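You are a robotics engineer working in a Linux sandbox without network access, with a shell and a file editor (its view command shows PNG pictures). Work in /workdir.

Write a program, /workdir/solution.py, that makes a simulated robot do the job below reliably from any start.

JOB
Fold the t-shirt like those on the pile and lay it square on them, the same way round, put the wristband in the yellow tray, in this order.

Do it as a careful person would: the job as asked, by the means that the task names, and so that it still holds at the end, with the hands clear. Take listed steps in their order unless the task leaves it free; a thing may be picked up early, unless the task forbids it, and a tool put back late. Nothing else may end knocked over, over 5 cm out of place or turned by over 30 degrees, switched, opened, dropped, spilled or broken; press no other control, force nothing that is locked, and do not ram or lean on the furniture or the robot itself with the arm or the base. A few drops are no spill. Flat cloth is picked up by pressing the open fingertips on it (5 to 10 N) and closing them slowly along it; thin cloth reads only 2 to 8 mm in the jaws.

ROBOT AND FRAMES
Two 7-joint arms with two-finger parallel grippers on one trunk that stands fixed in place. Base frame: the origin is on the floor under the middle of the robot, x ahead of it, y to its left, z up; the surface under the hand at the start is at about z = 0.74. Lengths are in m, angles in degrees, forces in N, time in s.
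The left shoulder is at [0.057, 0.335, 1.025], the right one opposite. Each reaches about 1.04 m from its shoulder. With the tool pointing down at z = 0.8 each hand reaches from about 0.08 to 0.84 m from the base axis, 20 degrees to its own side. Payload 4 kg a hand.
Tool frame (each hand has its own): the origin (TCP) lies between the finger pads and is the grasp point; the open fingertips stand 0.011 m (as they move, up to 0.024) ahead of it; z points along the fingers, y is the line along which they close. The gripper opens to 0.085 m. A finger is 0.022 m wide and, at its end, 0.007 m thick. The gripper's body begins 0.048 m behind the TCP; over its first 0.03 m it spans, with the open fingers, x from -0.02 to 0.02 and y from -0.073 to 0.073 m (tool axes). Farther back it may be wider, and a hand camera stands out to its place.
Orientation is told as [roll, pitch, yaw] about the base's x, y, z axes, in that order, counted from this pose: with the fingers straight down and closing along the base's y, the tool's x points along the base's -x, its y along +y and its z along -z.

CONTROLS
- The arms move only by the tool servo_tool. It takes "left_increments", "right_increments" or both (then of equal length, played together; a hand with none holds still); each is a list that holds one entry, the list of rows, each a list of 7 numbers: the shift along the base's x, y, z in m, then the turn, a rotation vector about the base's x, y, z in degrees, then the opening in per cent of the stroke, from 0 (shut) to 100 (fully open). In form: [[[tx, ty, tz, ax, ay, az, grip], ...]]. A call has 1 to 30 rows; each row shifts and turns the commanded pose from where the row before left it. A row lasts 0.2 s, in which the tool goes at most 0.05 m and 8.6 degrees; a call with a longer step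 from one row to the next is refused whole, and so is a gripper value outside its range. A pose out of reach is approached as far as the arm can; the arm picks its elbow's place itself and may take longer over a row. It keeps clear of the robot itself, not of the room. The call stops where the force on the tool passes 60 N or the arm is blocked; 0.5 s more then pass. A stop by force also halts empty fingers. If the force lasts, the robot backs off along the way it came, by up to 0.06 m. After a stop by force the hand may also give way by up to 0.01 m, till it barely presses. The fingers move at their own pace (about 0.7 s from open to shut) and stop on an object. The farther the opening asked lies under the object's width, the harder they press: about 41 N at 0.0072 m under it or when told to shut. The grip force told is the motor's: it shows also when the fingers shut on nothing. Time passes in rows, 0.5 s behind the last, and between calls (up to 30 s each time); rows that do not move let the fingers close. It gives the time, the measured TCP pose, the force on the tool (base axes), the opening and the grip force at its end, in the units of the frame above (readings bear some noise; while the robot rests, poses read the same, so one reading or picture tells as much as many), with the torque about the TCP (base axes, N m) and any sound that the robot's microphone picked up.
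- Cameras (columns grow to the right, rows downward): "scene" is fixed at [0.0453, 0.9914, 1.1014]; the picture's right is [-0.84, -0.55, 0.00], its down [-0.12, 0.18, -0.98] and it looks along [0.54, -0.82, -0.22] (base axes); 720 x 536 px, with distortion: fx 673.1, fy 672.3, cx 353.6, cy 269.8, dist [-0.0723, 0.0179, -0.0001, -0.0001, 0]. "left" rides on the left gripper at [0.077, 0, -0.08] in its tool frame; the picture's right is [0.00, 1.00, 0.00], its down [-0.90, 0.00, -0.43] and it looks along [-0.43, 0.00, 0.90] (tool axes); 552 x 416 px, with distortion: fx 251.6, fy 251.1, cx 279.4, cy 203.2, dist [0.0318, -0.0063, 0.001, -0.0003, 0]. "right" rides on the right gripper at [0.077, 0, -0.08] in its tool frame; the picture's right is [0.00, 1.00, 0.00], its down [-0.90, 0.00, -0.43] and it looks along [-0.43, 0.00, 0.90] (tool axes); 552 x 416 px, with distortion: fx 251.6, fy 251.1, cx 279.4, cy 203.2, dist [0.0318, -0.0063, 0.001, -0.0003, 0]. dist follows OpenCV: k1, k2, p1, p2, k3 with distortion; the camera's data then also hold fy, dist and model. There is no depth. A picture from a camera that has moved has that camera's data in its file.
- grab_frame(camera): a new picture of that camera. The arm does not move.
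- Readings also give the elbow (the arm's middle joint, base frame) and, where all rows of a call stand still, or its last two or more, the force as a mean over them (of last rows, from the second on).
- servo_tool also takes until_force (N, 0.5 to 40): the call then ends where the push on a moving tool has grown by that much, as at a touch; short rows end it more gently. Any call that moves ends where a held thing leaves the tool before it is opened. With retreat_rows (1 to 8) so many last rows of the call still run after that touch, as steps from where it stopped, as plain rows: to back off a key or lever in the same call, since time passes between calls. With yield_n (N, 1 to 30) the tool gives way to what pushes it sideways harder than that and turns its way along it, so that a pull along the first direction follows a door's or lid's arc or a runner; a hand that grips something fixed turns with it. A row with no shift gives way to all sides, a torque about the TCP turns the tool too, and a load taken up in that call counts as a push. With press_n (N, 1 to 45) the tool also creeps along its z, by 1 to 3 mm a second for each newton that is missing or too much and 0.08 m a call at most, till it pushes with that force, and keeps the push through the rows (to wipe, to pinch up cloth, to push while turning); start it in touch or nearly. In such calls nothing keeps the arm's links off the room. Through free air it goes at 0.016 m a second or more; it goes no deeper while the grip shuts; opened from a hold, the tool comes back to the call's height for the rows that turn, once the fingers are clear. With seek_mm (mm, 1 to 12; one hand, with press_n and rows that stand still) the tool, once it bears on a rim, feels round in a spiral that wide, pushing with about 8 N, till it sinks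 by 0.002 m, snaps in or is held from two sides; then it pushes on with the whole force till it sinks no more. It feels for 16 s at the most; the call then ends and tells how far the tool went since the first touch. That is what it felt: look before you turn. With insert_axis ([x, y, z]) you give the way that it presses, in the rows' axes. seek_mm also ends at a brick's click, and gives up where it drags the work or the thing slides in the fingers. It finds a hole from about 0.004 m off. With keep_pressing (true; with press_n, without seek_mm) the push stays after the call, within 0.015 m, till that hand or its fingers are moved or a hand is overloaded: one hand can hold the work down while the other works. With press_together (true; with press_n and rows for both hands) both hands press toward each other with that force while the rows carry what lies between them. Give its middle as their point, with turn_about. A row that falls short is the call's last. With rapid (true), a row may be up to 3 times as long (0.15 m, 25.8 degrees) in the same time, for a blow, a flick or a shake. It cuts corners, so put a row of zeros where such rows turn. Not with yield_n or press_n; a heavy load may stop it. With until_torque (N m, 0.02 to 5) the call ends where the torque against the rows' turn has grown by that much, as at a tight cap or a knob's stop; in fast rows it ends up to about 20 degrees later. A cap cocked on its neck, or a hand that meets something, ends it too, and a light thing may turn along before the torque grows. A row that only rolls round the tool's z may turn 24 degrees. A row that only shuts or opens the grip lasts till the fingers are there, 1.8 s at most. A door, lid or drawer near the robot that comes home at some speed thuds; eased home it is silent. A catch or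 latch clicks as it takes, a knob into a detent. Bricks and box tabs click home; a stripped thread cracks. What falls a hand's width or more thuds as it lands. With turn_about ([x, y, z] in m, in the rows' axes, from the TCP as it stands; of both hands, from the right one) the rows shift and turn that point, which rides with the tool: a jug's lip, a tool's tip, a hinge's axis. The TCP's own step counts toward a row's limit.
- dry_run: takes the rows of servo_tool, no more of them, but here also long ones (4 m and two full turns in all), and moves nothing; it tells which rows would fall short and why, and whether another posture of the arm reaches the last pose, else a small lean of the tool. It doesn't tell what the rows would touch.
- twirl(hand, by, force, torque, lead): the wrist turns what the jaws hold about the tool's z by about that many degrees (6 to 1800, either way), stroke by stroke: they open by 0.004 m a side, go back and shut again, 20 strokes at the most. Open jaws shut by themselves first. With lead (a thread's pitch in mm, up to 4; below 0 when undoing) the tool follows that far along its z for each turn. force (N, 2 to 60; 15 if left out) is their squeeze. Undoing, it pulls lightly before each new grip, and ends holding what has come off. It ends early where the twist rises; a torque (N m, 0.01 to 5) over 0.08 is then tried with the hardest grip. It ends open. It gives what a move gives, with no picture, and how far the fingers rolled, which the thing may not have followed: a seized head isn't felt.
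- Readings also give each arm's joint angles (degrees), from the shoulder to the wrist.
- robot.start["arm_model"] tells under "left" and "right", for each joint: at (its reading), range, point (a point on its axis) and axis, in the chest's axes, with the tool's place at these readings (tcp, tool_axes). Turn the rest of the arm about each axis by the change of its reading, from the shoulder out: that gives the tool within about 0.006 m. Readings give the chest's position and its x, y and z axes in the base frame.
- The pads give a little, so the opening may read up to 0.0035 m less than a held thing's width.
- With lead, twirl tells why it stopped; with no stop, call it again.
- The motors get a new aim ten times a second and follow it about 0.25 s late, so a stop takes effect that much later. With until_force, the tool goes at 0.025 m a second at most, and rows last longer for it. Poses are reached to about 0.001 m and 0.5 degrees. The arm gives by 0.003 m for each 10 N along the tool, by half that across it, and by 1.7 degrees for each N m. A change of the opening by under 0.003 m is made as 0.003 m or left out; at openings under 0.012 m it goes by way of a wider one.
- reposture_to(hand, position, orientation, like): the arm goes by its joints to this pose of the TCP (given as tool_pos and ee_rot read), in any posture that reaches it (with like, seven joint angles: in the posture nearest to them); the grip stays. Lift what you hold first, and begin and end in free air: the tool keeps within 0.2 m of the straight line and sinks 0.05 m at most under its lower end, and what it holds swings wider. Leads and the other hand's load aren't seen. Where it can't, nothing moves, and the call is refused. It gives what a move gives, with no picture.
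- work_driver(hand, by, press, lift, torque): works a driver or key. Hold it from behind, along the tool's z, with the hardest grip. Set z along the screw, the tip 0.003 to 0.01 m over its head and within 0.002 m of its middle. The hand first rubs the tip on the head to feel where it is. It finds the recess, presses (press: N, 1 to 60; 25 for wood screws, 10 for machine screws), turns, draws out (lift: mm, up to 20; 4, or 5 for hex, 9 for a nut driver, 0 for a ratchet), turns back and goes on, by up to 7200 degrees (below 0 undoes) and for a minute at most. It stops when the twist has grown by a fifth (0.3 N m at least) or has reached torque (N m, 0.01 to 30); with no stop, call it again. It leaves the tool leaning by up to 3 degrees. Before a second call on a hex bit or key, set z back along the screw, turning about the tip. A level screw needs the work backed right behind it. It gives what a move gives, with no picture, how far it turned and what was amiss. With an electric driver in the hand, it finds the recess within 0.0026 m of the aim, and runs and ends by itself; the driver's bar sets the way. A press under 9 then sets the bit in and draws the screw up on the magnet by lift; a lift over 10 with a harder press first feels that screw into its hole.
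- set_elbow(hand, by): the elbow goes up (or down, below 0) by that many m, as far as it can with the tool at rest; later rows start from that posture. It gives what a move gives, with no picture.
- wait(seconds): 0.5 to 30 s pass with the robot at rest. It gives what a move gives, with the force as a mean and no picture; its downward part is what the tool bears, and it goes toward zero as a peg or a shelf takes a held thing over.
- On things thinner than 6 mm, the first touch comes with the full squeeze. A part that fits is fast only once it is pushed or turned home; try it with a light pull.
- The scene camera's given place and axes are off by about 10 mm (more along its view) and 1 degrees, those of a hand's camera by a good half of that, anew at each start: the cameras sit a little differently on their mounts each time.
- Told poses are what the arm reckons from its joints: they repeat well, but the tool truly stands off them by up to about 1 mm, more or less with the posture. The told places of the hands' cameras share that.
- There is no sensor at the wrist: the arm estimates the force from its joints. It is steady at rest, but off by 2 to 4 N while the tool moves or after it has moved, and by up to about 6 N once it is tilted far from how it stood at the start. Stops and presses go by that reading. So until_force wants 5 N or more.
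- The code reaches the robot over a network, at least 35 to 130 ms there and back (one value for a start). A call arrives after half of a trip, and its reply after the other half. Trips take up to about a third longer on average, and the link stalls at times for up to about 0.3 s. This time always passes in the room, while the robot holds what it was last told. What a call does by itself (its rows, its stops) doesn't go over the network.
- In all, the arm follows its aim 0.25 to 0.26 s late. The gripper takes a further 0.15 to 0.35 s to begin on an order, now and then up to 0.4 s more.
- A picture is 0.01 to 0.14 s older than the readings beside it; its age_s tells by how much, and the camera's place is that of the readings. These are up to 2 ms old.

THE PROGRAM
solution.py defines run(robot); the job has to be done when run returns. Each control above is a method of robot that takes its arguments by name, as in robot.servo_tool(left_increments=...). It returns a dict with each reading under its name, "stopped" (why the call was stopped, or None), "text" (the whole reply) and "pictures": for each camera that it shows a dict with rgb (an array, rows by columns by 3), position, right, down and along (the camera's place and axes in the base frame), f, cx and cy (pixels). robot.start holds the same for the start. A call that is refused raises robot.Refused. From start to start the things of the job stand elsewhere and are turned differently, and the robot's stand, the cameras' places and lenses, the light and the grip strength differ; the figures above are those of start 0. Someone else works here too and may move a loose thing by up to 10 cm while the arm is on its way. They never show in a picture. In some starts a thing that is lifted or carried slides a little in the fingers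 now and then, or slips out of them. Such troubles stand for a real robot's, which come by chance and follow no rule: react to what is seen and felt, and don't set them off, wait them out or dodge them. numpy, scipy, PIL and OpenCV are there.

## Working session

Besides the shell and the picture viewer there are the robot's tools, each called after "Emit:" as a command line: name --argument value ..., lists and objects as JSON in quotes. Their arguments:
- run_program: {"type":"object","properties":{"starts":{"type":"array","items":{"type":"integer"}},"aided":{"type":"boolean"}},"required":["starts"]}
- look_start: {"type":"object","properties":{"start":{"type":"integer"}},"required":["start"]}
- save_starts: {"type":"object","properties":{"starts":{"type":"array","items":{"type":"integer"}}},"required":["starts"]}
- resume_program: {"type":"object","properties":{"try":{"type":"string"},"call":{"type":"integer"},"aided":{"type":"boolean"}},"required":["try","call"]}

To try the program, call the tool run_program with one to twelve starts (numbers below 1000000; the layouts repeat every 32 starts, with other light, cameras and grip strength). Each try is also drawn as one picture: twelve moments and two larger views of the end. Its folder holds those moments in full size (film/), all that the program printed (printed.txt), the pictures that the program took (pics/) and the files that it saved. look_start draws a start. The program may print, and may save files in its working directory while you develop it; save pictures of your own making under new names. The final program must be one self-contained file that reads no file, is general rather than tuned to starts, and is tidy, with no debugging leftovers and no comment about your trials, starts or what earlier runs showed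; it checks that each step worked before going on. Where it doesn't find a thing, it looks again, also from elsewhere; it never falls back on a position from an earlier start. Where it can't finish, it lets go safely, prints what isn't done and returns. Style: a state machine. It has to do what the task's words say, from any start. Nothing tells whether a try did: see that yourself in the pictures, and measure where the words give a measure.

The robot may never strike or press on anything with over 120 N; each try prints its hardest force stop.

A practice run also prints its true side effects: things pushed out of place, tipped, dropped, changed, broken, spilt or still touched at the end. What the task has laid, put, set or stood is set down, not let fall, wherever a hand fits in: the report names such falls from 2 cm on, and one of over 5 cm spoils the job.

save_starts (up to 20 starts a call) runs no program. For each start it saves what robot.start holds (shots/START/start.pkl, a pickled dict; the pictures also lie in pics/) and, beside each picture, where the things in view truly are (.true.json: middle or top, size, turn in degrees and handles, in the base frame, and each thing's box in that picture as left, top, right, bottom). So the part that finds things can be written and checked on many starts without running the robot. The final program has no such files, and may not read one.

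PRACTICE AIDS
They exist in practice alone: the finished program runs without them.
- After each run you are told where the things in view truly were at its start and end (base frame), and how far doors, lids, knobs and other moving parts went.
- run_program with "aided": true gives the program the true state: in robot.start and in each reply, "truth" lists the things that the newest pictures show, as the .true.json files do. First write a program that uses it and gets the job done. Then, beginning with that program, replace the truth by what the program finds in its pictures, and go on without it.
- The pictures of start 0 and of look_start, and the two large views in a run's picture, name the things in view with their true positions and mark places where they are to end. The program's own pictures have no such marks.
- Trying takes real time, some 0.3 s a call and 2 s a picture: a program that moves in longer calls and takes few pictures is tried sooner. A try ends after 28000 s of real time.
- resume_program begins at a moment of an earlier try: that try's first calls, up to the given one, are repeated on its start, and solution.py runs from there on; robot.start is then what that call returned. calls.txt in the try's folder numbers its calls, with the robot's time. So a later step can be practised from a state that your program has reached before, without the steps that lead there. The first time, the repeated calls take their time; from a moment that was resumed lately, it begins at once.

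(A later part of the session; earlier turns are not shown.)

```bash
cd /workdir && cat dev/cfg.py && cat src/e_job.py
```

```text
def VARIANT(n): return {0:{}, 8:dict(s1=0.0,s2=0.03,in3=0.045), 13:dict(s1=0.025,s2=0.012,in3=0.065), 4:dict(spin3l=0,tl2=25), 25:dict(zn=0.36,zf=0.44,gap3=0.06), 30:dict(du=-0.01,s1=0.025,s2=0.025,h2=0.0)}[n%32]
# ---------------------------------------------------------------------------------------------- the job

K = dict(gap=0.044, zn=0.335, zf=0.43, on=0.105, of=0.18, du=0.0, s1=0.015, vn=0.0, vf=0.0, roll1=35,
         w=0.280, h2=-0.01, d2=0.015, roll2n=30, roll2f=10, u2n=0.04, u2f=0.075, z2=0.016, s2=0.02,
         in3=0.055, tl=25, tl2=45, tr=0, d3=0.025, roll3r=35, spin3l=25, z3=0.02, p3=-0.0005, gap3=0.05, s3=0.004)


class Job:
    def __init__(self, robot):
        self.robot = robot
        self.arms = Arms(robot)
        self.mounts = {hand: np.zeros(6) for hand in HANDS}

    # ------------------------------------------------------------------ looking

    def views_from(self, **places):
        """Pictures taken with the fingertips at (x, y, z, azimuth, tilt) for each hand named."""
        arms = self.arms
        low = {hand: Goal(arms.tip(hand) * [1, 1, 0] + [0, 0, 0.88]) for hand in places if arms.tip(hand)[2] < 0.86}
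        high = {hand: Goal(place[:3], aim(*place[3:]), 0.0) for hand, place in places.items()}
        twisted = [hand for hand in places if arms.twisted(hand)]
        if twisted:
            arms.move({hand: Goal(arms.tip(hand) * [1, 1, 0] + [0, 0, max(1.0, arms.tip(hand)[2])]) for hand in places})
            for hand in sorted(places, key=twisted.__contains__):
                (arms.untwist if hand in twisted else arms.move)({hand: high[hand]})
        else:
            arms.move(*([low] if low else []), high)
        return [View(hand, self.robot.grab_frame(camera=hand)["pictures"][hand]) for hand in places]

    def look_at_shirt(self, y):
        edge = self.pile.frame.origin[0]
        views = []
        for x, tilt in ((edge + 0.12, 10), (edge + 0.38, 20)):
            views += self.views_from(left=(x, y + 0.14, 1.17, 0, tilt), right=(x, y - 0.14, 1.17, 0, tilt))
        top = TopView(views, self.mounts)
        masks = [mask for mask in top.cloths() if abs(np.median(top.xy[mask][:, 1]) - y) < 0.2]
        if not masks:
            raise Setback("the shirt is not in view")
        return TurnedShirt(top, masks[0], self.flat)

    def look_at_pile(self, middle):
        top = TopView(self.views_from(right=(middle[0] - 0.075, middle[1], 1.2, 0, 10)), self.mounts, PILE_TOP - 0.004)
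        masks = [mask for mask in top.cloths() if np.linalg.norm(top.xy[mask].mean(0) - middle[:2]) < 0.15]
        if not masks:
            raise Setback("the pile is not in view")
        return Pile(top, masks[0])

    def survey(self):
        self.arms.face_cameras_outward()
        views = self.views_from(left=(0.5, 0.5, 1.15, 90, 10), right=(0.5, -0.45, 1.15, -90, 10))
        for x, tilt in ((0.66, 20), (0.34, 10)):
            views += self.views_from(left=(x, 0.3, 1.17, 0, tilt), right=(x, -0.15, 1.17, 0, tilt))
        top = TopView(views, self.mounts)
        self.mounts = calibrate(views, top.xy[top.cloths()[0]])
        top = TopView(views, self.mounts)
        shirt, pile = top.cloths()[:2]
        self.pile = self.look_at_pile(top.xy[pile].mean(0))
        self.flat = FlatShirt(top, shirt, 2 * self.pile.length - 0.01)
        top = TopView(views, self.mounts, 0.755)
        self.tray = top.xy[top.patches(top.maps["yellow"] > 0.25, 0.01)[0]].mean(0)
        self.band = band_in(top)

    # ------------------------------------------------------------------ handling cloth

    def pinch(self, spots, gap, lift=0.0):
        """Takes up cloth at a (point, axes, slide) for each hand; the hand slides so far while its fingers shut."""
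        arms = self.arms
        spots = dict(spots)
        for attempt in range(3):
            down = {hand: point + UP * (lift - 0.0002 - 0.001 * attempt + 0.011 * abs(axes[2, 0]))
                    for hand, (point, axes, _) in spots.items()}
            arms.move({hand: Goal(down[hand] + 0.06 * UP, spots[hand][1], gap) for hand in spots},
                      {hand: Goal(down[hand] + 0.016 * UP) for hand in spots})
            arms.move({"rows": 2, **{hand: Goal(down[hand]) for hand in spots}},
                      {"rows": 5, **{hand: Goal(down[hand] + spots[hand][2], None, 0.0) for hand in spots}},
                      {hand: Goal() for hand in spots})
            spots = {hand: spot for hand, spot in spots.items() if arms.opening(hand) < 0.0022}
            if not spots:
                return
            arms.move({hand: Goal(None, None, gap) for hand in spots})
        raise Setback("the cloth stays on the table")

    def carry(self, *waypoints):
        self.arms.move(*waypoints, stride=0.04, per_call=13)
        if min(self.arms.opening(hand) for hand in HANDS) < 0.001:
            raise Setback("the cloth has slipped from the fingers")

    def let_go(self, away):
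        arms = self.arms
        arms.move({hand: Goal(None, None, 0.03) for hand in HANDS},
                  {hand: Goal(arms.tip(hand) + away) for hand in HANDS},
                  {hand: Goal(arms.tip(hand) + 1.5 * away + 0.06 * UP) for hand in HANDS})

    # ------------------------------------------------------------------ folding

    def free_place(self):
        """A frame for the turned shirt that is clear of the pile and the tray and within reach."""
        least = max(self.pile.outline[:, 1].max(), self.tray[1] + 0.075) + 0.025 + K['w'] / 2
        for y in np.append(np.arange(-0.03, least, -0.005), least):
            frame = Frame((self.pile.frame.origin[0] - 0.012, y), 0.0)
            if np.linalg.norm(frame.at(*self.flat.sleeve_tip - [0, K['gap']]) - SHOULDER["right"]) < 0.985:
                break
        return frame

    def turn_over(self):
        flat, gap, half = self.flat, K['gap'], K['w'] / 2
        place = self.free_place()
        heading = math.degrees(flat.frame.yaw)
        along, across = (np.append(axis, 0) for axis in flat.frame.axes)
        near_v, far_v = flat.width / 2 + 0.002 - gap, flat.sleeve_tip[1] - 0.003 - gap
        near_u = max(0.016, self.pile.frame.origin[0] + 0.01 - flat.frame.at(0, -near_v)[0])
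        far_u = flat.sleeve_tip[0]
        corner, cuff = flat.frame.at(near_u, -near_v - gap / 2), flat.frame.at(far_u, -far_v - gap / 2)
        self.pinch({"left": (corner, aim(heading, -20), across * gap / 2),
                    "right": (cuff, upright("right", cuff, heading), across * gap / 2)}, gap, -0.0005)

        def both(near, far):
            return {"left": Goal(place.at(near_u + K['du'], near[0], TABLE + near[1]),
                                 turned(aim(0, -10), (1, 0, 0), -K['roll1'])),
                    "right": Goal(place.at(far_u + K['du'] + K['s1'], far[0], TABLE + far[1]), aim(0, 9))}

        zn, zf, vn, vf = K['zn'], K['zf'], near_v + K['vn'], far_v + K['vf']
        self.carry(both((-half - K['on'], zn), (-half - K['of'], zf)))
        self.carry(both((0.05 - half, zn), (0.06 - half, zf)), both((vn - 0.01, 0.04), (vn, 0.14)),
                   both((vn, 0.016), (vf, 0.016)))
        self.let_go(0.012 * across)
        self.shirt = self.look_at_shirt(place.at(0.35, 0.08)[1])

    def tuck_side(self):
        frame, gap, half = self.shirt.frame, K['gap'], K['w'] / 2
        heading = math.degrees(frame.yaw)
        along, across = (np.append(axis, 0) for axis in frame.axes)
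        near_u = max(self.shirt.hem + K['u2n'] - 0.01, self.pile.frame.origin[0] + 0.02 - frame.at(0, half)[0])
        far_u = self.flat.length - K['u2f']
        near, far = frame.at(near_u, half), frame.at(far_u, half)
        near_axes, far_axes = upright("left", near, heading), upright("right", far, heading)
        self.pinch({"left": (near, near_axes, -across * gap / 2), "right": (far, far_axes, -across * gap / 2)}, gap,
                   -0.0005)
        held = half - gap / 2
        height = half + held + K['h2']

        def both(v, z, near_roll, far_roll):
            return {"left": Goal(frame.at(near_u - K['s2'] / 2, v, TABLE + z), turned(near_axes, along, -near_roll)),
                    "right": Goal(frame.at(far_u + K['s2'] / 2, v, TABLE + z), turned(far_axes, along, -far_roll))}

        self.carry(both(0.02 - half, height, 15, 0))
        self.carry(both(held + K['d2'], K['z2'], K['roll2n'], K['roll2f']))
        self.let_go(0.02 * across)
        self.shirt = self.look_at_shirt(frame.at(0.35, 0)[1])

    def stack(self):
        shirt, gap = self.shirt, K['gap3']
        self.pile = pile = self.look_at_pile(self.pile.frame.at(self.pile.length / 2, 0))
        frame = shirt.frame
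        u = self.flat.length - pile.length + 0.002
        sides = {"left": shirt.left @ [1, u] - K['in3'], "right": shirt.right @ [1, u] + K['in3']}
        middle = (sides["left"] + sides["right"]) / 2
        heading = math.degrees(frame.yaw)
        axes = {"left": aim(heading - 90, K['tl']), "right": aim(heading - 90, K['tr'])}
        self.pinch({hand: (frame.at(u, sides[hand]), axes[hand], np.zeros(3)) for hand in HANDS}, gap, K['p3'])
        sides = {"left": sides["left"] + K['s3'] / 2, "right": sides["right"] - K['s3'] / 2}
        hang = pile.length - gap / 2
        heading = math.degrees(pile.frame.yaw)
        along, across = (np.append(axis, 0) for axis in pile.frame.axes)

        def over_pile(u, z, turn):
            left = aim(heading - 90, K['tl'] + turn * (K['tl2'] - K['tl']))
            return {"left": Goal(pile.frame.at(u, sides["left"] - middle, PILE_TOP + z),
                                 turned(left, left[:, 2], -turn * K['spin3l'])),
                    "right": Goal(pile.frame.at(u, sides["right"] - middle, PILE_TOP + z),
                                  turned(aim(heading - 90, K['tr']), across, -turn * K['roll3r']))}

        self.carry({hand: Goal(frame.at(u, sides[hand], PILE_TOP + hang + 0.03)) for hand in HANDS})
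        self.carry(over_pile(pile.length + K['d3'], hang + 0.03, 0))
        self.carry(over_pile(pile.length + K['d3'] - 0.01, hang, 0), over_pile(gap / 2 + 0.035, K['z3'] + 0.02, 0.9),
                   over_pile(gap / 2 + 0.005, K['z3'], 1))
        self.let_go(-0.02 * along)
        self.arms.move({hand: Goal(self.arms.tip(hand) + [0.1, 0, 0.1]) for hand in HANDS})
        self.views_from(left=(0.5, 0.2, 1.15, 0, 10))
        self.stacked = self.look_at_pile(pile.frame.at(pile.length / 2, 0))
```

```bash
cd /workdir && cat src/a_head.py src/b_sight.py src/c_measure.py
```

```text
"""Fold the t-shirt like those on the pile, lay it on them, then put the wristband in the yellow tray.

The shirt lies face down with its collar away from the robot. It is folded in three two-handed moves:
  1. its left side is carried right over, which turns it face up with one side folded under;
  2. it is lifted along the other fold line, so that the free side hangs, and laid down on that side;
  3. the strip is lifted across its middle and laid on the pile, collar end first.
Each move is aimed from a fresh top view made by the hand cameras, and checked in the next one.
"""
import math

import cv2
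import numpy as np
from scipy import ndimage
from scipy.optimize import least_squares
from scipy.spatial import cKDTree
from scipy.spatial.transform import Rotation

HANDS = ("left", "right")
SHOULDER = {"left": np.array([0.057, 0.335, 1.025]), "right": np.array([0.057, -0.335, 1.025])}
TABLE = 0.74            # height of the table top
CLOTH = 0.742           # height of flat cloth
PILE_TOP = 0.779        # height of the pile
TIP = 0.0245            # from the TCP to the ends of the shut fingers
WRIST = TIP + 0.309     # from the ends of the shut fingers to the wrist centre
STROKE = 0.085
UP = np.array([0.0, 0.0, 1.0])


class Setback(Exception):
    """A step did not work out."""


def unit(vector):
    vector = np.asarray(vector, float)
    return vector / np.linalg.norm(vector)


class Frame:
    """A frame on the table: u runs along its heading, v to the left of that."""

    def __init__(self, origin, yaw):
        self.origin = np.array(origin[:2], float)
        self.yaw = yaw
        self.axes = np.array([[math.cos(yaw), math.sin(yaw)], [-math.sin(yaw), math.cos(yaw)]])

    def at(self, u, v, z=TABLE):
        return np.append(self.origin + np.array([u, v]) @ self.axes, z)

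    def local(self, points):
        return (np.asarray(points)[..., :2] - self.origin) @ self.axes.T

    def moved(self, u, v, turn=0.0):
        return Frame(self.at(u, v), self.yaw + turn)


# ---------------------------------------------------------------------------------------------- sight

FINGERS = np.array([(240, 225), (322, 225), (345, 275), (385, 275), (552, 392), (552, 416), (0, 416), (0, 377),
                    (160, 275), (215, 275)], np.int32)      # where the shut gripper hides the picture
BLUE_LEVEL = 0.125
CELL = 0.002


class View:
    """One picture of a hand camera, taken with the gripper shut, as maps of how blue, yellow and red it is."""

    def __init__(self, hand, picture):
        self.hand = hand
        self.picture = picture
        rgb = cv2.GaussianBlur(picture["rgb"].astype(np.float32), (0, 0), 0.7)
        self.free = cv2.fillPoly(np.ones(rgb.shape[:2], np.uint8), [FINGERS], 0).astype(bool)
        pixels = rgb[self.free] + 2
        pale = pixels[np.ptp(np.log(pixels), axis=1) < 0.3]
        white = np.full(3, 200.0, np.float32)
        if len(pale) > 2000:
            white = np.median(pale[pale.sum(1) >= np.percentile(pale.sum(1), 60)], axis=0)
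        red, green, blue = np.moveaxis(rgb / white, 2, 0)
        self.maps = {"blue": (blue - red) / (blue + red + 0.03),
                     "yellow": (np.minimum(red, green) - blue) / (green + blue + 0.1),
                     "red": (red - np.maximum(green, blue)) / (red + green + 0.1),
                     "light": (red + green + blue) / 3}
        self.matrix = np.array([[picture["f"], 0, picture["cx"]], [0, picture["fy"], picture["cy"]], [0, 0, 1]])

    def pose(self, mount):
        """The camera's place and axes, set right by its mount's shift and turn."""
        axes = np.column_stack([self.picture[name] for name in ("right", "down", "along")])
        return self.picture["position"] + axes @ mount[:3], axes @ Rotation.from_rotvec(mount[3:]).as_matrix()

    def project(self, points, mount):
        place, axes = self.pose(mount)
        seen = (points - place) @ axes
        depth = np.maximum(seen[..., 2], 1e-3)
        x, y = seen[..., 0] / depth, seen[..., 1] / depth
        k1, k2, p1, p2, k3 = self.picture["dist"]
        r2 = x * x + y * y
        gain = 1 + r2 * (k1 + r2 * (k2 + r2 * k3))
        column = self.matrix[0, 0] * (x * gain + 2 * p1 * x * y + p2 * (r2 + 2 * x * x)) + self.matrix[0, 2]
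        row = self.matrix[1, 1] * (y * gain + p1 * (r2 + 2 * y * y) + 2 * p2 * x * y) + self.matrix[1, 2]
        return np.where(r2 < 2.2, column, -9).astype(np.float32), np.where(r2 < 2.2, row, -9).astype(np.float32)

    def rays(self, pixels):
        flat = cv2.undistortPoints(pixels.reshape(-1, 1, 2).astype(float), self.matrix, np.array(self.picture["dist"]))
        return np.column_stack([flat.reshape(-1, 2), np.ones(len(pixels))])

    def ground(self, rays, mount, height):
        place, axes = self.pose(mount)
        along = rays @ axes.T
        return place[:2] + along[:, :2] * ((height - place[2]) / np.minimum(along[:, 2], -0.05))[:, None]

    def cloth_edges(self):
        """Rays through edges between cloth and bare table, and through points just outside of them."""
        blue = self.maps["blue"]
        outlines, _ = cv2.findContours((blue > BLUE_LEVEL).astype(np.uint8), cv2.RETR_LIST, cv2.CHAIN_APPROX_NONE)
        pixels = np.vstack([np.zeros((0, 2), int)] + [line[::3, 0] for line in outlines if len(line) > 100])
        inner = cv2.erode(self.free.astype(np.uint8), np.ones((13, 13)), borderValue=0).astype(bool)
        pixels = pixels[inner[pixels[:, 1], pixels[:, 0]]].astype(float)

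        def sample(image, at):
            return ndimage.map_coordinates(image, at.T[::-1], order=1)

        slope = np.column_stack([sample(ndimage.gaussian_filter(blue, 2, order=order), pixels)
                                 for order in ((0, 1), (1, 0))])
        outward = -slope / (np.linalg.norm(slope, axis=1, keepdims=True) + 1e-9)
        for _ in range(4):
            pixels = pixels + outward * np.clip((sample(blue, pixels) - BLUE_LEVEL) / 0.12, -0.7, 0.7)[:, None]
        bare = sample(self.maps["light"], pixels + 4 * outward) > 0.7
        along = outward[bare] @ np.array([[0, 1], [-1, 0]])
        return self.rays(pixels[bare]), self.rays(pixels[bare] + along)


class TopView:
    """Several views laid together on a level plane; rows run along x and columns along y."""

    def __init__(self, views, mounts, height=CLOTH):
        xs, ys = np.arange(0.1, 1.1, CELL), np.arange(-0.95, 0.95, CELL)
        self.xy = np.stack(np.meshgrid(xs, ys, indexing="ij"), -1)
        points = np.dstack([self.xy, np.full(self.xy.shape[:2], height)])
        total = np.full(self.xy.shape[:2], 1e-9)
        self.maps = {name: np.zeros_like(total) for name in views[0].maps}
        for view in views:
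            columns, rows = view.project(points, mounts[view.hand])
            place, _ = view.pose(mounts[view.hand])
            margin = cv2.distanceTransform(np.pad(view.free, 1).astype(np.uint8), cv2.DIST_L2, 3)[1:-1, 1:-1]
            weight = cv2.remap(np.clip((margin - 2) / 12, 0, 1), columns, rows, cv2.INTER_LINEAR)
            weight = weight * ((place[2] - height) / np.linalg.norm(points - place, axis=2)) ** 16
            total += weight
            for name, image in view.maps.items():
                self.maps[name] += weight * cv2.remap(image, columns, rows, cv2.INTER_LINEAR)
        self.seen = total > 1e-6
        self.maps = {name: image / total for name, image in self.maps.items()}

    def patches(self, mask, least_area):
        """The connected parts of a mask, with their holes filled, largest first."""
        mask = ndimage.binary_opening(ndimage.binary_fill_holes(mask), iterations=1)
        labels, count = ndimage.label(mask)
        areas = np.bincount(labels.ravel(), minlength=count + 1)[1:] * CELL ** 2
        return [labels == index + 1 for index in np.argsort(-areas) if areas[index] >= least_area]

    def cloths(self):
        blue = ndimage.binary_opening(self.maps["blue"] > BLUE_LEVEL, iterations=1)
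        return self.patches(blue, 0.04)

    def whole(self, mask):
        """Whether all round a patch was in view."""
        rim = ndimage.binary_dilation(mask, iterations=3) & ~mask
        return self.seen[rim].mean() > 0.99


def calibrate(views, shirt_points):
    """How each camera sits on its mount: the shift and turn that lay the flat shirt's edges in all views together."""
    spread = np.tile([0.006] * 3 + [math.radians(0.6)] * 3, 2)
    shirt = cKDTree(shirt_points[::7])

    def mounts(guess):
        return dict(zip(HANDS, (guess * spread).reshape(2, 6)))

    def laid(guess, which):
        return [view.ground(rays[which], mounts(guess)[view.hand], CLOTH) for view, rays in zip(views, edges)]

    edges = []
    for view in views:
        rays = view.cloth_edges()
        near = shirt.query(view.ground(rays[0], np.zeros(6), CLOTH))[0] < 0.025
        edges.append([part[near] for part in rays])
    guess = np.zeros(12)
    for reach in (0.035, 0.02, 0.01, 0.006):
        points = laid(guess, 0)
        ways = [ahead - here for ahead, here in zip(laid(guess, 1), points)]
        ways = np.vstack(ways)
        ways /= np.linalg.norm(ways, axis=1, keepdims=True)
        owner = np.concatenate([np.full(len(part), index) for index, part in enumerate(points)])
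        points = np.vstack(points)
        pairs = []
        for index in np.unique(owner):
            own, others = np.flatnonzero(owner == index), np.flatnonzero(owner != index)
            pairs.append(np.column_stack([others, own[cKDTree(points[own]).query(points[others])[1]]]))
        first, second = np.vstack(pairs).T
        gap = points[first] - points[second]
        match = ((np.linalg.norm(gap, axis=1) < reach) & ((ways[first] * ways[second]).sum(1) > 0.95)
                 & (np.abs((gap * ways[second]).sum(1)) < 0.006))
        first, second = first[match], second[match]
        if len(first) < 200:
            raise Setback("too little of the shirt's outline is in view")
        across = ways[second] @ np.array([[0, 1], [-1, 0]])

        def misfit(trial):
            places = np.vstack(laid(trial, 0))
            return np.concatenate([((places[first] - places[second]) * across).sum(1), trial * 0.003])

        guess = least_squares(misfit, guess, loss="soft_l1", f_scale=reach / 5).x
    return mounts(guess)


# ---------------------------------------------------------------------------------------------- measuring

def outline_of(top, mask):
    grown = ndimage.binary_dilation(mask)
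    return top.xy[grown & ~mask]


def edge_line(points, start, end, side):
    """The line v = offset + slope * u along the left (side 1) or right (side -1) edge of an outline."""
    places = []
    for u in np.arange(start, end, 0.01):
        cut = points[np.abs(points[:, 0] - u) < 0.004, 1]
        if len(cut):
            places.append((u, side * np.max(side * cut)))
    if len(places) < 8:
        raise Setback("an edge of the cloth is missing in the picture")
    u, v = np.array(places).T
    return least_squares(lambda line: line[0] + line[1] * u - v, [np.median(v), 0], loss="cauchy", f_scale=0.003).x


def centred(frame, outline, start, end):
    """The frame turned and shifted onto the middle line between an outline's two sides, and their distance."""
    for _ in range(2):
        left, right = (edge_line(frame.local(outline), start, end, side) for side in (1, -1))
        offset, slope = (left + right) / 2
        frame = frame.moved(0, offset, math.atan(slope))
    return frame, (left - right) @ [1, (start + end) / 2]


def near_end(points, half_width):
    """Where an outline ends toward the robot, over its middle part."""
    cuts = [points[np.abs(points[:, 1] - v) < 0.005, 0] for v in np.linspace(-half_width, half_width, 15)]
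    return float(np.median([cut.min() for cut in cuts if len(cut)]))


def emblem_in(top, mask):
    """The middle of the yellow print on a shirt's front, or None."""
    prints = top.patches(mask & (top.maps["yellow"] > 0.15), 0.0012)
    return top.xy[prints[0]].mean(0) if prints else None


def band_in(top):
    """The middle of the red wristband, or None."""
    red = top.maps["red"] > 0.15
    for patch in top.patches(ndimage.binary_dilation(red, iterations=8), 0.003):
        middle, radius = cv2.minEnclosingCircle(top.xy[patch & red].astype(np.float32))
        if 0.018 < radius < 0.05:
            return np.array(middle)
    return None


class FlatShirt:
    """The shirt as it lies spread out; its frame starts in the middle of the hem."""

    def __init__(self, top, mask, length):
        outline = outline_of(top, mask)
        start = Frame((outline[:, 0].max() - length, np.median(outline[:, 1])), 0.0)
        frame, self.width = centred(start, outline, 0.1, 0.36)
        self.frame = frame.moved(frame.local(outline)[:, 0].max() - length, 0)
        points = self.frame.local(outline)
        self.length = length
        upper = points[points[:, 0] > self.length / 2]
        tips = [upper[side * upper[:, 1] > np.max(side * upper[:, 1]) - 0.004].mean(0) for side in (1, -1)]
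        self.sleeve_tip = tips[1] * [1, -1]
        self.face_up = emblem_in(top, mask) is not None
        self.spread = abs(tips[0][1] + tips[1][1]) < 0.04 and tips[0][1] > 0.6 * self.width and top.whole(mask)


class Pile:
    """The folded shirts; their frame starts in the middle of the folded edge and heads for the collar."""

    def __init__(self, top, mask):
        outline = outline_of(top, mask)
        start = Frame((np.percentile(outline[:, 0], 2), np.median(outline[:, 1])), 0.0)
        frame, self.width = centred(start, outline, 0.04, 0.28)
        self.frame = frame.moved(near_end(frame.local(outline), 0.35 * self.width), 0)
        self.length = self.frame.local(outline)[:, 0].max()
        self.outline = outline
        self.emblem = emblem_in(top, mask)


class TurnedShirt:
    """The shirt face up with the side toward the pile folded under, and perhaps the other side too."""

    def __init__(self, top, mask, flat):
        self.outline = outline_of(top, mask)
        self.emblem = emblem_in(top, mask)
        if self.emblem is None:
            raise Setback("the shirt does not show its front")
        frame = Frame(self.emblem, 0.0)
        for _ in range(2):
            left, right = (edge_line(frame.local(self.outline), -0.4, -0.14, side) for side in (1, -1))
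            self.narrow = (left - right) @ [1, -0.27] < 0.68 * flat.width
            middle = (left + right) / 2 if self.narrow else left - [flat.width / 2, 0]
            frame = frame.moved(0, 0, math.atan2(-(middle @ [1, -0.36]), 0.36))
        points = frame.local(self.outline)
        self.frame = frame.moved(points[np.abs(points[:, 1]) < 0.11, 0].max() - flat.length, 0)
        points = self.frame.local(self.outline)
        self.hem = near_end(points, 0.1)
        self.left, self.right = (edge_line(points, 0.08, 0.62 if self.narrow or side < 0 else 0.38, side)
                                 for side in (1, -1))
```

```bash
cd /workdir && cat src/d_arms.py dev/wrap.py dev/build.sh dev/tv.py dev/sn.py
```

```text
# ---------------------------------------------------------------------------------------------- arms

def aim(azimuth, tilt=0.0):
    """Tool axes with the camera on the side of the azimuth and the fingers leaning that way (degrees)."""
    return Rotation.from_euler("ZY", [azimuth, -tilt], degrees=True).as_matrix() @ np.diag([1.0, -1.0, -1.0])


def turned(axes, about, degrees):
    return Rotation.from_rotvec(unit(about) * degrees, degrees=True).as_matrix() @ axes


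def wrist_of(tip, axes):
    return tip - WRIST * axes[:, 2]


def within_reach(hand, tip, axes):
    """The axes leant by the least that leaves the wrist neither too near to the shoulder nor too far from it."""
    distance = np.linalg.norm(tip - SHOULDER[hand])
    outward = (tip - SHOULDER[hand]) / distance
    angle = math.acos(np.clip(outward @ axes[:, 2], -1, 1))
    least, most = (math.acos(np.clip((distance ** 2 + WRIST ** 2 - span ** 2) / (2 * distance * WRIST), -1, 1))
                   for span in (0.285, 0.712))
    change = np.clip(angle, least, most) - angle
    return turned(axes, np.cross(outward, axes[:, 2]), math.degrees(change)) if change else axes


def upright(hand, tip, azimuth, wanted=0):
    """Tool axes at this azimuth, with the tilt nearest to the wanted one that the arm reaches and has room for."""
    inward = 1 if hand == "right" else -1
    for tilt in sorted(range(-40, 66), key=lambda value: abs(value - wanted)):
        wrist = wrist_of(tip, aim(azimuth, tilt))
        crowds_other_arm = inward * wrist[1] > 0.15 and wrist[0] < 0.45
        if 0.29 <= np.linalg.norm(wrist - SHOULDER[hand]) <= 0.705 and not crowds_other_arm:
            return aim(azimuth, tilt)
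    return aim(azimuth, 55)


class Goal:
    """Where a hand's fingertips go, how it is turned and how far it opens; what is left out stays as it is."""

    def __init__(self, tip=None, axes=None, opening=None):
        self.tip = None if tip is None else np.array(tip, float)
        self.axes = axes
        self.opening = opening

    def after(self, before):
        return Goal(*(old if new is None else new for new, old in zip(vars(self).values(), vars(before).values())))


class Arms:
    """Moves the fingertips along straight lines between goals."""

    def __init__(self, robot):
        self.robot = robot
        self.reading = dict(robot.start)
        self.now = {hand: self.measured(hand) for hand in HANDS}

    def measured(self, hand):
        axes = Rotation.from_euler("xyz", self.reading[hand + "_ee_rot"], degrees=True).as_matrix()
        axes = axes @ np.diag([-1.0, 1.0, -1.0])
        return Goal(self.reading[hand + "_tool_pos"] + TIP * axes[:, 2], axes, self.opening(hand))

    def opening(self, hand):
        return self.reading[hand + "_opening"]

    def tip(self, hand):
        return self.now[hand].tip.copy()

    def axes(self, hand):
        return self.now[hand].axes

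    @staticmethod
    def row(before, after):
        shift = (after.tip - TIP * after.axes[:, 2]) - (before.tip - TIP * before.axes[:, 2])
        turn = Rotation.from_matrix(after.axes @ before.axes.T).as_rotvec(degrees=True)
        return [float(value) for value in (*shift, *turn, np.clip(100 * after.opening / STROKE, 0, 100))]

    def steps(self, start, goals, stride, rows):
        """The poses of both hands, row by row, from a start to the next goals."""
        ends = {hand: goals[hand].after(start[hand]) for hand in HANDS if hand in goals}
        rows = max([rows] + [math.ceil(np.linalg.norm(end.tip - start[hand].tip) / stride - 1e-6)
                             for hand, end in ends.items()])
        for count in range(rows, 120):
            poses = [start]
            for part in np.arange(1, count + 1) / count:
                pose = dict(start)
                for hand, end in ends.items():
                    begin = start[hand]
                    tip = begin.tip + part * (end.tip - begin.tip)
                    turn = Rotation.from_matrix(end.axes @ begin.axes.T).as_rotvec()
                    axes = within_reach(hand, tip, Rotation.from_rotvec(part * turn).as_matrix() @ begin.axes)
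                    pose[hand] = Goal(tip, axes, begin.opening + part * (end.opening - begin.opening))
                poses.append(pose)
            table = np.array([self.row(a[hand], b[hand]) for a, b in zip(poses, poses[1:]) for hand in ends])
            if np.linalg.norm(table[:, :3], axis=1).max() < 0.0495 and np.linalg.norm(table[:, 3:6], axis=1).max() < 8.5:
                return poses[1:]
        raise Setback("a move cannot be planned")

    def move(self, *waypoints, stride=0.045, per_call=30, **options):
        """Goes through waypoints, each a dict of a goal for each hand that moves and perhaps a least row count."""
        poses = [self.now]
        for goals in waypoints:
            poses += self.steps(poses[-1], goals, stride, goals.get("rows", 1))
        hands = [hand for hand in HANDS if any(hand in goals for goals in waypoints)]
        calls = math.ceil((len(poses) - 1) / per_call)
        for batch in np.array_split(np.arange(1, len(poses)), calls):
            rows = {hand + "_increments": [[self.row(poses[i - 1][hand], poses[i][hand]) for i in batch]]
                    for hand in hands}
            reply = self.robot.servo_tool(**rows, **options)
            self.reading.update(reply)
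            self.now = dict(poses[batch[-1]])
            astray = max(np.linalg.norm(self.measured(hand).tip - self.tip(hand)) for hand in hands)
            if reply["stopped"] or astray > 0.012:
                for hand in hands:
                    here = self.measured(hand)
                    self.now[hand] = Goal(here.tip, here.axes, self.now[hand].opening)
                raise Setback("a move ended early: %s" % (reply["stopped"] or "out of reach"))

    def twisted(self, hand):
        """Whether the arm has wound itself into a posture that leaves its joints little room."""
        joints = self.reading[hand + "_joint angles"]
        return joints[5] < 0 or abs(joints[4]) > 90 or abs(joints[2]) > 90

    def untwist(self, goals):
        """Goes to a goal in free air by the joints, in the arm's plain posture."""
        for hand, goal in goals.items():
            angles = Rotation.from_matrix(goal.axes @ np.diag([-1.0, 1.0, -1.0])).as_euler("xyz", degrees=True)
            self.reading.update(self.robot.reposture_to(hand=hand, position=(goal.tip - TIP * goal.axes[:, 2]).tolist(),
                                                        orientation=angles.tolist(), like=[0, 25, 0, 60, 0, 90, 0]))
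            self.now[hand] = self.measured(hand)
        self.move(goals)

    def face_cameras_outward(self):
        """Rolls both wrists to the middle of their range, which leaves the cameras on the far side of the hands."""
        turns = {}
        for hand, sense in zip(HANDS, (1, -1)):
            axes = self.axes(hand)
            azimuth = math.degrees(math.atan2(axes[1, 0], axes[0, 0]))
            wound = sense * self.reading[hand + "_joint angles"][6]
            turns[hand] = azimuth, min((-azimuth - 360, -azimuth, 360 - azimuth), key=lambda turn: abs(turn - wound))
        self.move(*({hand: Goal(None, aim(azimuth + part * turn), 0.0) for hand, (azimuth, turn) in turns.items()}
                    for part in (0.5, 1.0)))


import os, pickle, time, traceback
def start_no(): return int(os.getcwd().split('start')[-1].split('_')[0])
class Spy:
    """logs calls; replays the first n calls of an earlier try"""
    def __init__(s,robot,replay=None,n=0):
        s.r=robot; s.Refused=robot.Refused; s.log=[]; s.f=open('trace.txt','w'); s.t0=time.time(); s.queue=[]; s.start=robot.start
        if replay:
            L=pickle.load(open('/workdir/runs/%s/log.pkl'%replay,'rb')); s.start=L[0][1]; s.queue=L[1:n+1]
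        s.log.append(('start',s.start)); s.tag=''; s.calls=0
    def say(s,*a): print(*a,file=s.f,flush=True)
    def __getattr__(s,name):
        def call(**kw):
            live=not s.queue
            if s.queue: r=s.queue.pop(0)[1]; s.calls=r.get('calls',0)
            else:
                r=getattr(s.r,name)(**kw); s.calls+=1
                if name=='servo_tool' and SNAP and all(0.001<r[h+'_opening']<0.015 for h in HANDS):
                    r=dict(r); r['snaps']={c:s.r.grab_frame(camera=c)['pictures'][c] for c in SNAP}; s.calls+=len(SNAP)
                r['calls']=s.calls
            s.log.append((s.tag,r))
            if name=='servo_tool':
                n=len([v for k,v in kw.items() if 'incr' in k][0][0])
                s.say('#%d/%d %s n=%d t=%.1f wall=%.0f'%(len(s.log)-1,s.calls,s.tag,n,r.get('time_s',-1),time.time()-s.t0),r.get('stopped') or '',' | '.join(l for l in r['text'].split('\n') if ':' not in l[:34] and 'joints allow' not in l))
                for h in HANDS:
                    if h+'_increments' in kw: s.say('    ',h[0],r[h+'_tool_pos'],'F',r[h+'_force'],'o',r[h+'_opening'],np.round(r.get(h+'_joint angles')).astype(int))
            return r
        return call
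    def save(s): pickle.dump(s.log,open('log.pkl','wb'))
def show(spy,job):
    np.set_printoptions(precision=3,suppress=True,linewidth=200)
    s=getattr(job,'shirt',None); out=[]
    if spy.tag=='survey': out=['flat',job.flat.frame.origin,'%.1f'%math.degrees(job.flat.frame.yaw),'L %.3f'%job.flat.length,'pile',job.pile.frame.origin,'%.1f %.3f %.3f'%(math.degrees(job.pile.frame.yaw),job.pile.width,job.pile.length),'place',job.free_place().origin]
    elif spy.tag in('turn_over','tuck_side') and hasattr(s,'emblem'):
        out=['o',s.frame.origin,'yaw %.1f'%math.degrees(s.frame.yaw),'hem %.3f'%s.hem,'L',np.array([s.left@[1,u] for u in(.05,.65)]),'R',np.array([s.right@[1,u] for u in(.05,.65)])]
    elif spy.tag=='stack' and hasattr(job,'stacked'):
        p,q=job.pile,job.stacked; P=p.frame.local(q.outline)
        out=['u',np.array([P[:,0].min(),P[:,0].max()-p.length]),'v',np.array([P[:,1].min()+p.width/2,P[:,1].max()-p.width/2]),'emblem',None if q.emblem is None else p.frame.local(q.emblem)-p.frame.local(p.emblem)]
    spy.say('==',spy.tag,*out); print(spy.tag,*out)
def run(robot):
    spy=Spy(robot,*REPLAY); n=start_no(); V=VARIANT(n); K.update(V); spy.say(V)
    job=Job(spy)
    try:
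        if AIR: air(job)
        for name in STEPS:
            spy.tag=name
            try: getattr(job,name)()
            except Setback as e:
                print(name,'SETBACK',e); spy.say('SETBACK',e)
                if not AIR: break
            show(spy,job)
            if hasattr(job,'mounts'): pickle.dump(job.mounts,open('mounts.pkl','wb'))
    except Exception: spy.say(traceback.format_exc()); print(traceback.format_exc()[-400:])
    finally: spy.save()
def air(job):
    class S: pass
    def look(y):
        s=S(); s.frame=job.free_place(); s.hem=0.0; s.left=np.array([.14,0]); s.right=np.array([-.14,0])
        e=job.pile.frame.origin[0]
        job.views_from(left=(e+.38,y+.14,1.17,0,20),right=(e+.38,y-.14,1.17,0,20))
        return s
    job.look_at_shirt=look
    job.arms.opening=lambda h:0.004
    p=job.pinch; job.pinch=lambda spots,gap,lift=0:p(spots,gap,0.03)
    m=job.arms.move
    def move(*w,**k):
        for g in w:
            for h in HANDS:
                if h in g and g[h].tip is not None: g[h].tip[2]=max(g[h].tip[2],0.77)
        try: m(*w,**k)
        except Setback as e: print(job.robot.tag,'#',len(job.robot.log)-1,e); job.robot.say('SETBACK',e)
    job.arms.move=move
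SNAP=('scene',); REPLAY=(); AIR=False; STEPS=('survey','turn_over','tuck_side','stack')
def VARIANT(n): return {}
#!/bin/bash
# build.sh [cfg.py]: with a cfg the dev wrapper is added
cd /workdir
if [ -n "$1" ]; then cat src/[a-e]_*.py dev/wrap.py "$1" > solution.py; else cat src/*.py > solution.py; fi
python3 -m py_compile solution.py && rm -rf __pycache__
"""tv.py out tag runs...: calibrated top views after a step"""
import sys,pickle; sys.path.insert(0,'/workdir/dev')
exec(''.join(open('/workdir/src/'+f).read() for f in('a_head.py','b_sight.py','c_measure.py')))
def load(run): return pickle.load(open('/workdir/runs/%s/log.pkl'%run,'rb')),pickle.load(open('/workdir/runs/%s/mounts.pkl'%run,'rb'))
def rgbtop(pics,M,cx,cy,h,w,z=0.742,res=0.0016):
    xs=np.arange(cx+h/2,cx-h/2,-res)[:int(h/res)-1]; ys=np.arange(cy+w/2,cy-w/2,-res)[:int(w/res)-1]
    P=np.stack([*np.meshgrid(xs,ys,indexing='ij'),np.full((len(xs),len(ys)),z)],-1); acc=0; tot=1e-12
    for c,p in pics:
        v=View(c,p); a,b=v.project(P,M[c]); pl,_=v.pose(M[c])
        wt=cv2.remap(cv2.blur(cv2.erode(v.free.astype('f4'),np.ones((5,5)),borderValue=0),(9,9)),a,b,cv2.INTER_LINEAR)*((pl[2]-z)/np.linalg.norm(P-pl,axis=2))**20
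        im=cv2.remap(np.ascontiguousarray(p['rgb'][...,::-1]),a,b,cv2.INTER_CUBIC).astype('f4')
        im*=200/np.percentile(p['rgb'][:230].reshape(-1,3)[:,::-1],85,axis=0)
        acc=acc+wt[...,None]*im; tot=tot+wt
    im=np.clip(acc/tot[...,None],0,255).astype('u1')
    return im,(lambda q:(int(round((cy+w/2-q[1])/res)),int(round((cx+h/2-q[0])/res))))
if __name__=='__main__':
  rows=[]
  for tag in sys.argv[2].split(','):
    ims=[]
    for run in sys.argv[3:]:
        L,M=load(run); pics=[(c,p) for t,r in L if t==tag for c,p in r.get('pictures',{}).items()]
        W=0.62 if tag=='turn_over' else 0.42
        if not pics: continue
        if tag=='stack':
            if len(pics)<2: continue
            pp=pics[0][1]['position']; T=TopView([View(*pics[0])],M,0.775); m=[m for m in T.cloths() if np.linalg.norm(T.xy[m].mean(0)-pp[:2])<.15][0]; pile=Pile(T,m); c=pile.frame.at(.178,0)
            im,f=rgbtop(pics[-1:],M,c[0],c[1],0.5,0.44,0.785,0.0012)
            cv2.polylines(im,[np.array([f(pile.frame.at(u,v)) for u,v in((-.007,-.143),(-.007,.143),(.365,.143),(.365,-.143))])],True,(0,0,255),1)
        else:
            pics=pics[-4:]; c=np.mean([p['position'] for _,p in pics],0)
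            im,f=rgbtop(pics,M,c[0]+0.05,c[1]+(0.03 if W>.5 else 0),0.78,W,res=0.0018)
        cv2.putText(im,run.split('start')[1],(4,18),0,0.6,(0,0,255),2); ims.append(im)
    if ims: rows.append(np.hstack(ims))
  w=max(r.shape[1] for r in rows)
  cv2.imwrite(sys.argv[1],np.vstack([np.pad(r,((0,0),(0,w-r.shape[1]),(0,0))) for r in rows]))
"""sn.py out cols width tags runs...: snapshots taken while cloth is held"""
import sys,pickle,cv2,numpy as np; sys.path.insert(0,'/workdir/dev')
from vis import sheet,bgr
ims=[];lab=[]
for run in sys.argv[5:]:
    L=pickle.load(open('/workdir/runs/%s/log.pkl'%run,'rb'))
    for i,(t,r) in enumerate(L):
        if t[:4] in sys.argv[4]:
            for c,p in r.get('snaps',{}).items(): ims.append(bgr(p,int(sys.argv[3]))); lab.append('%s #%d %s'%(run.split('start')[1],i,t[:4]))
sheet(ims,sys.argv[1],int(sys.argv[2]),lab)
```

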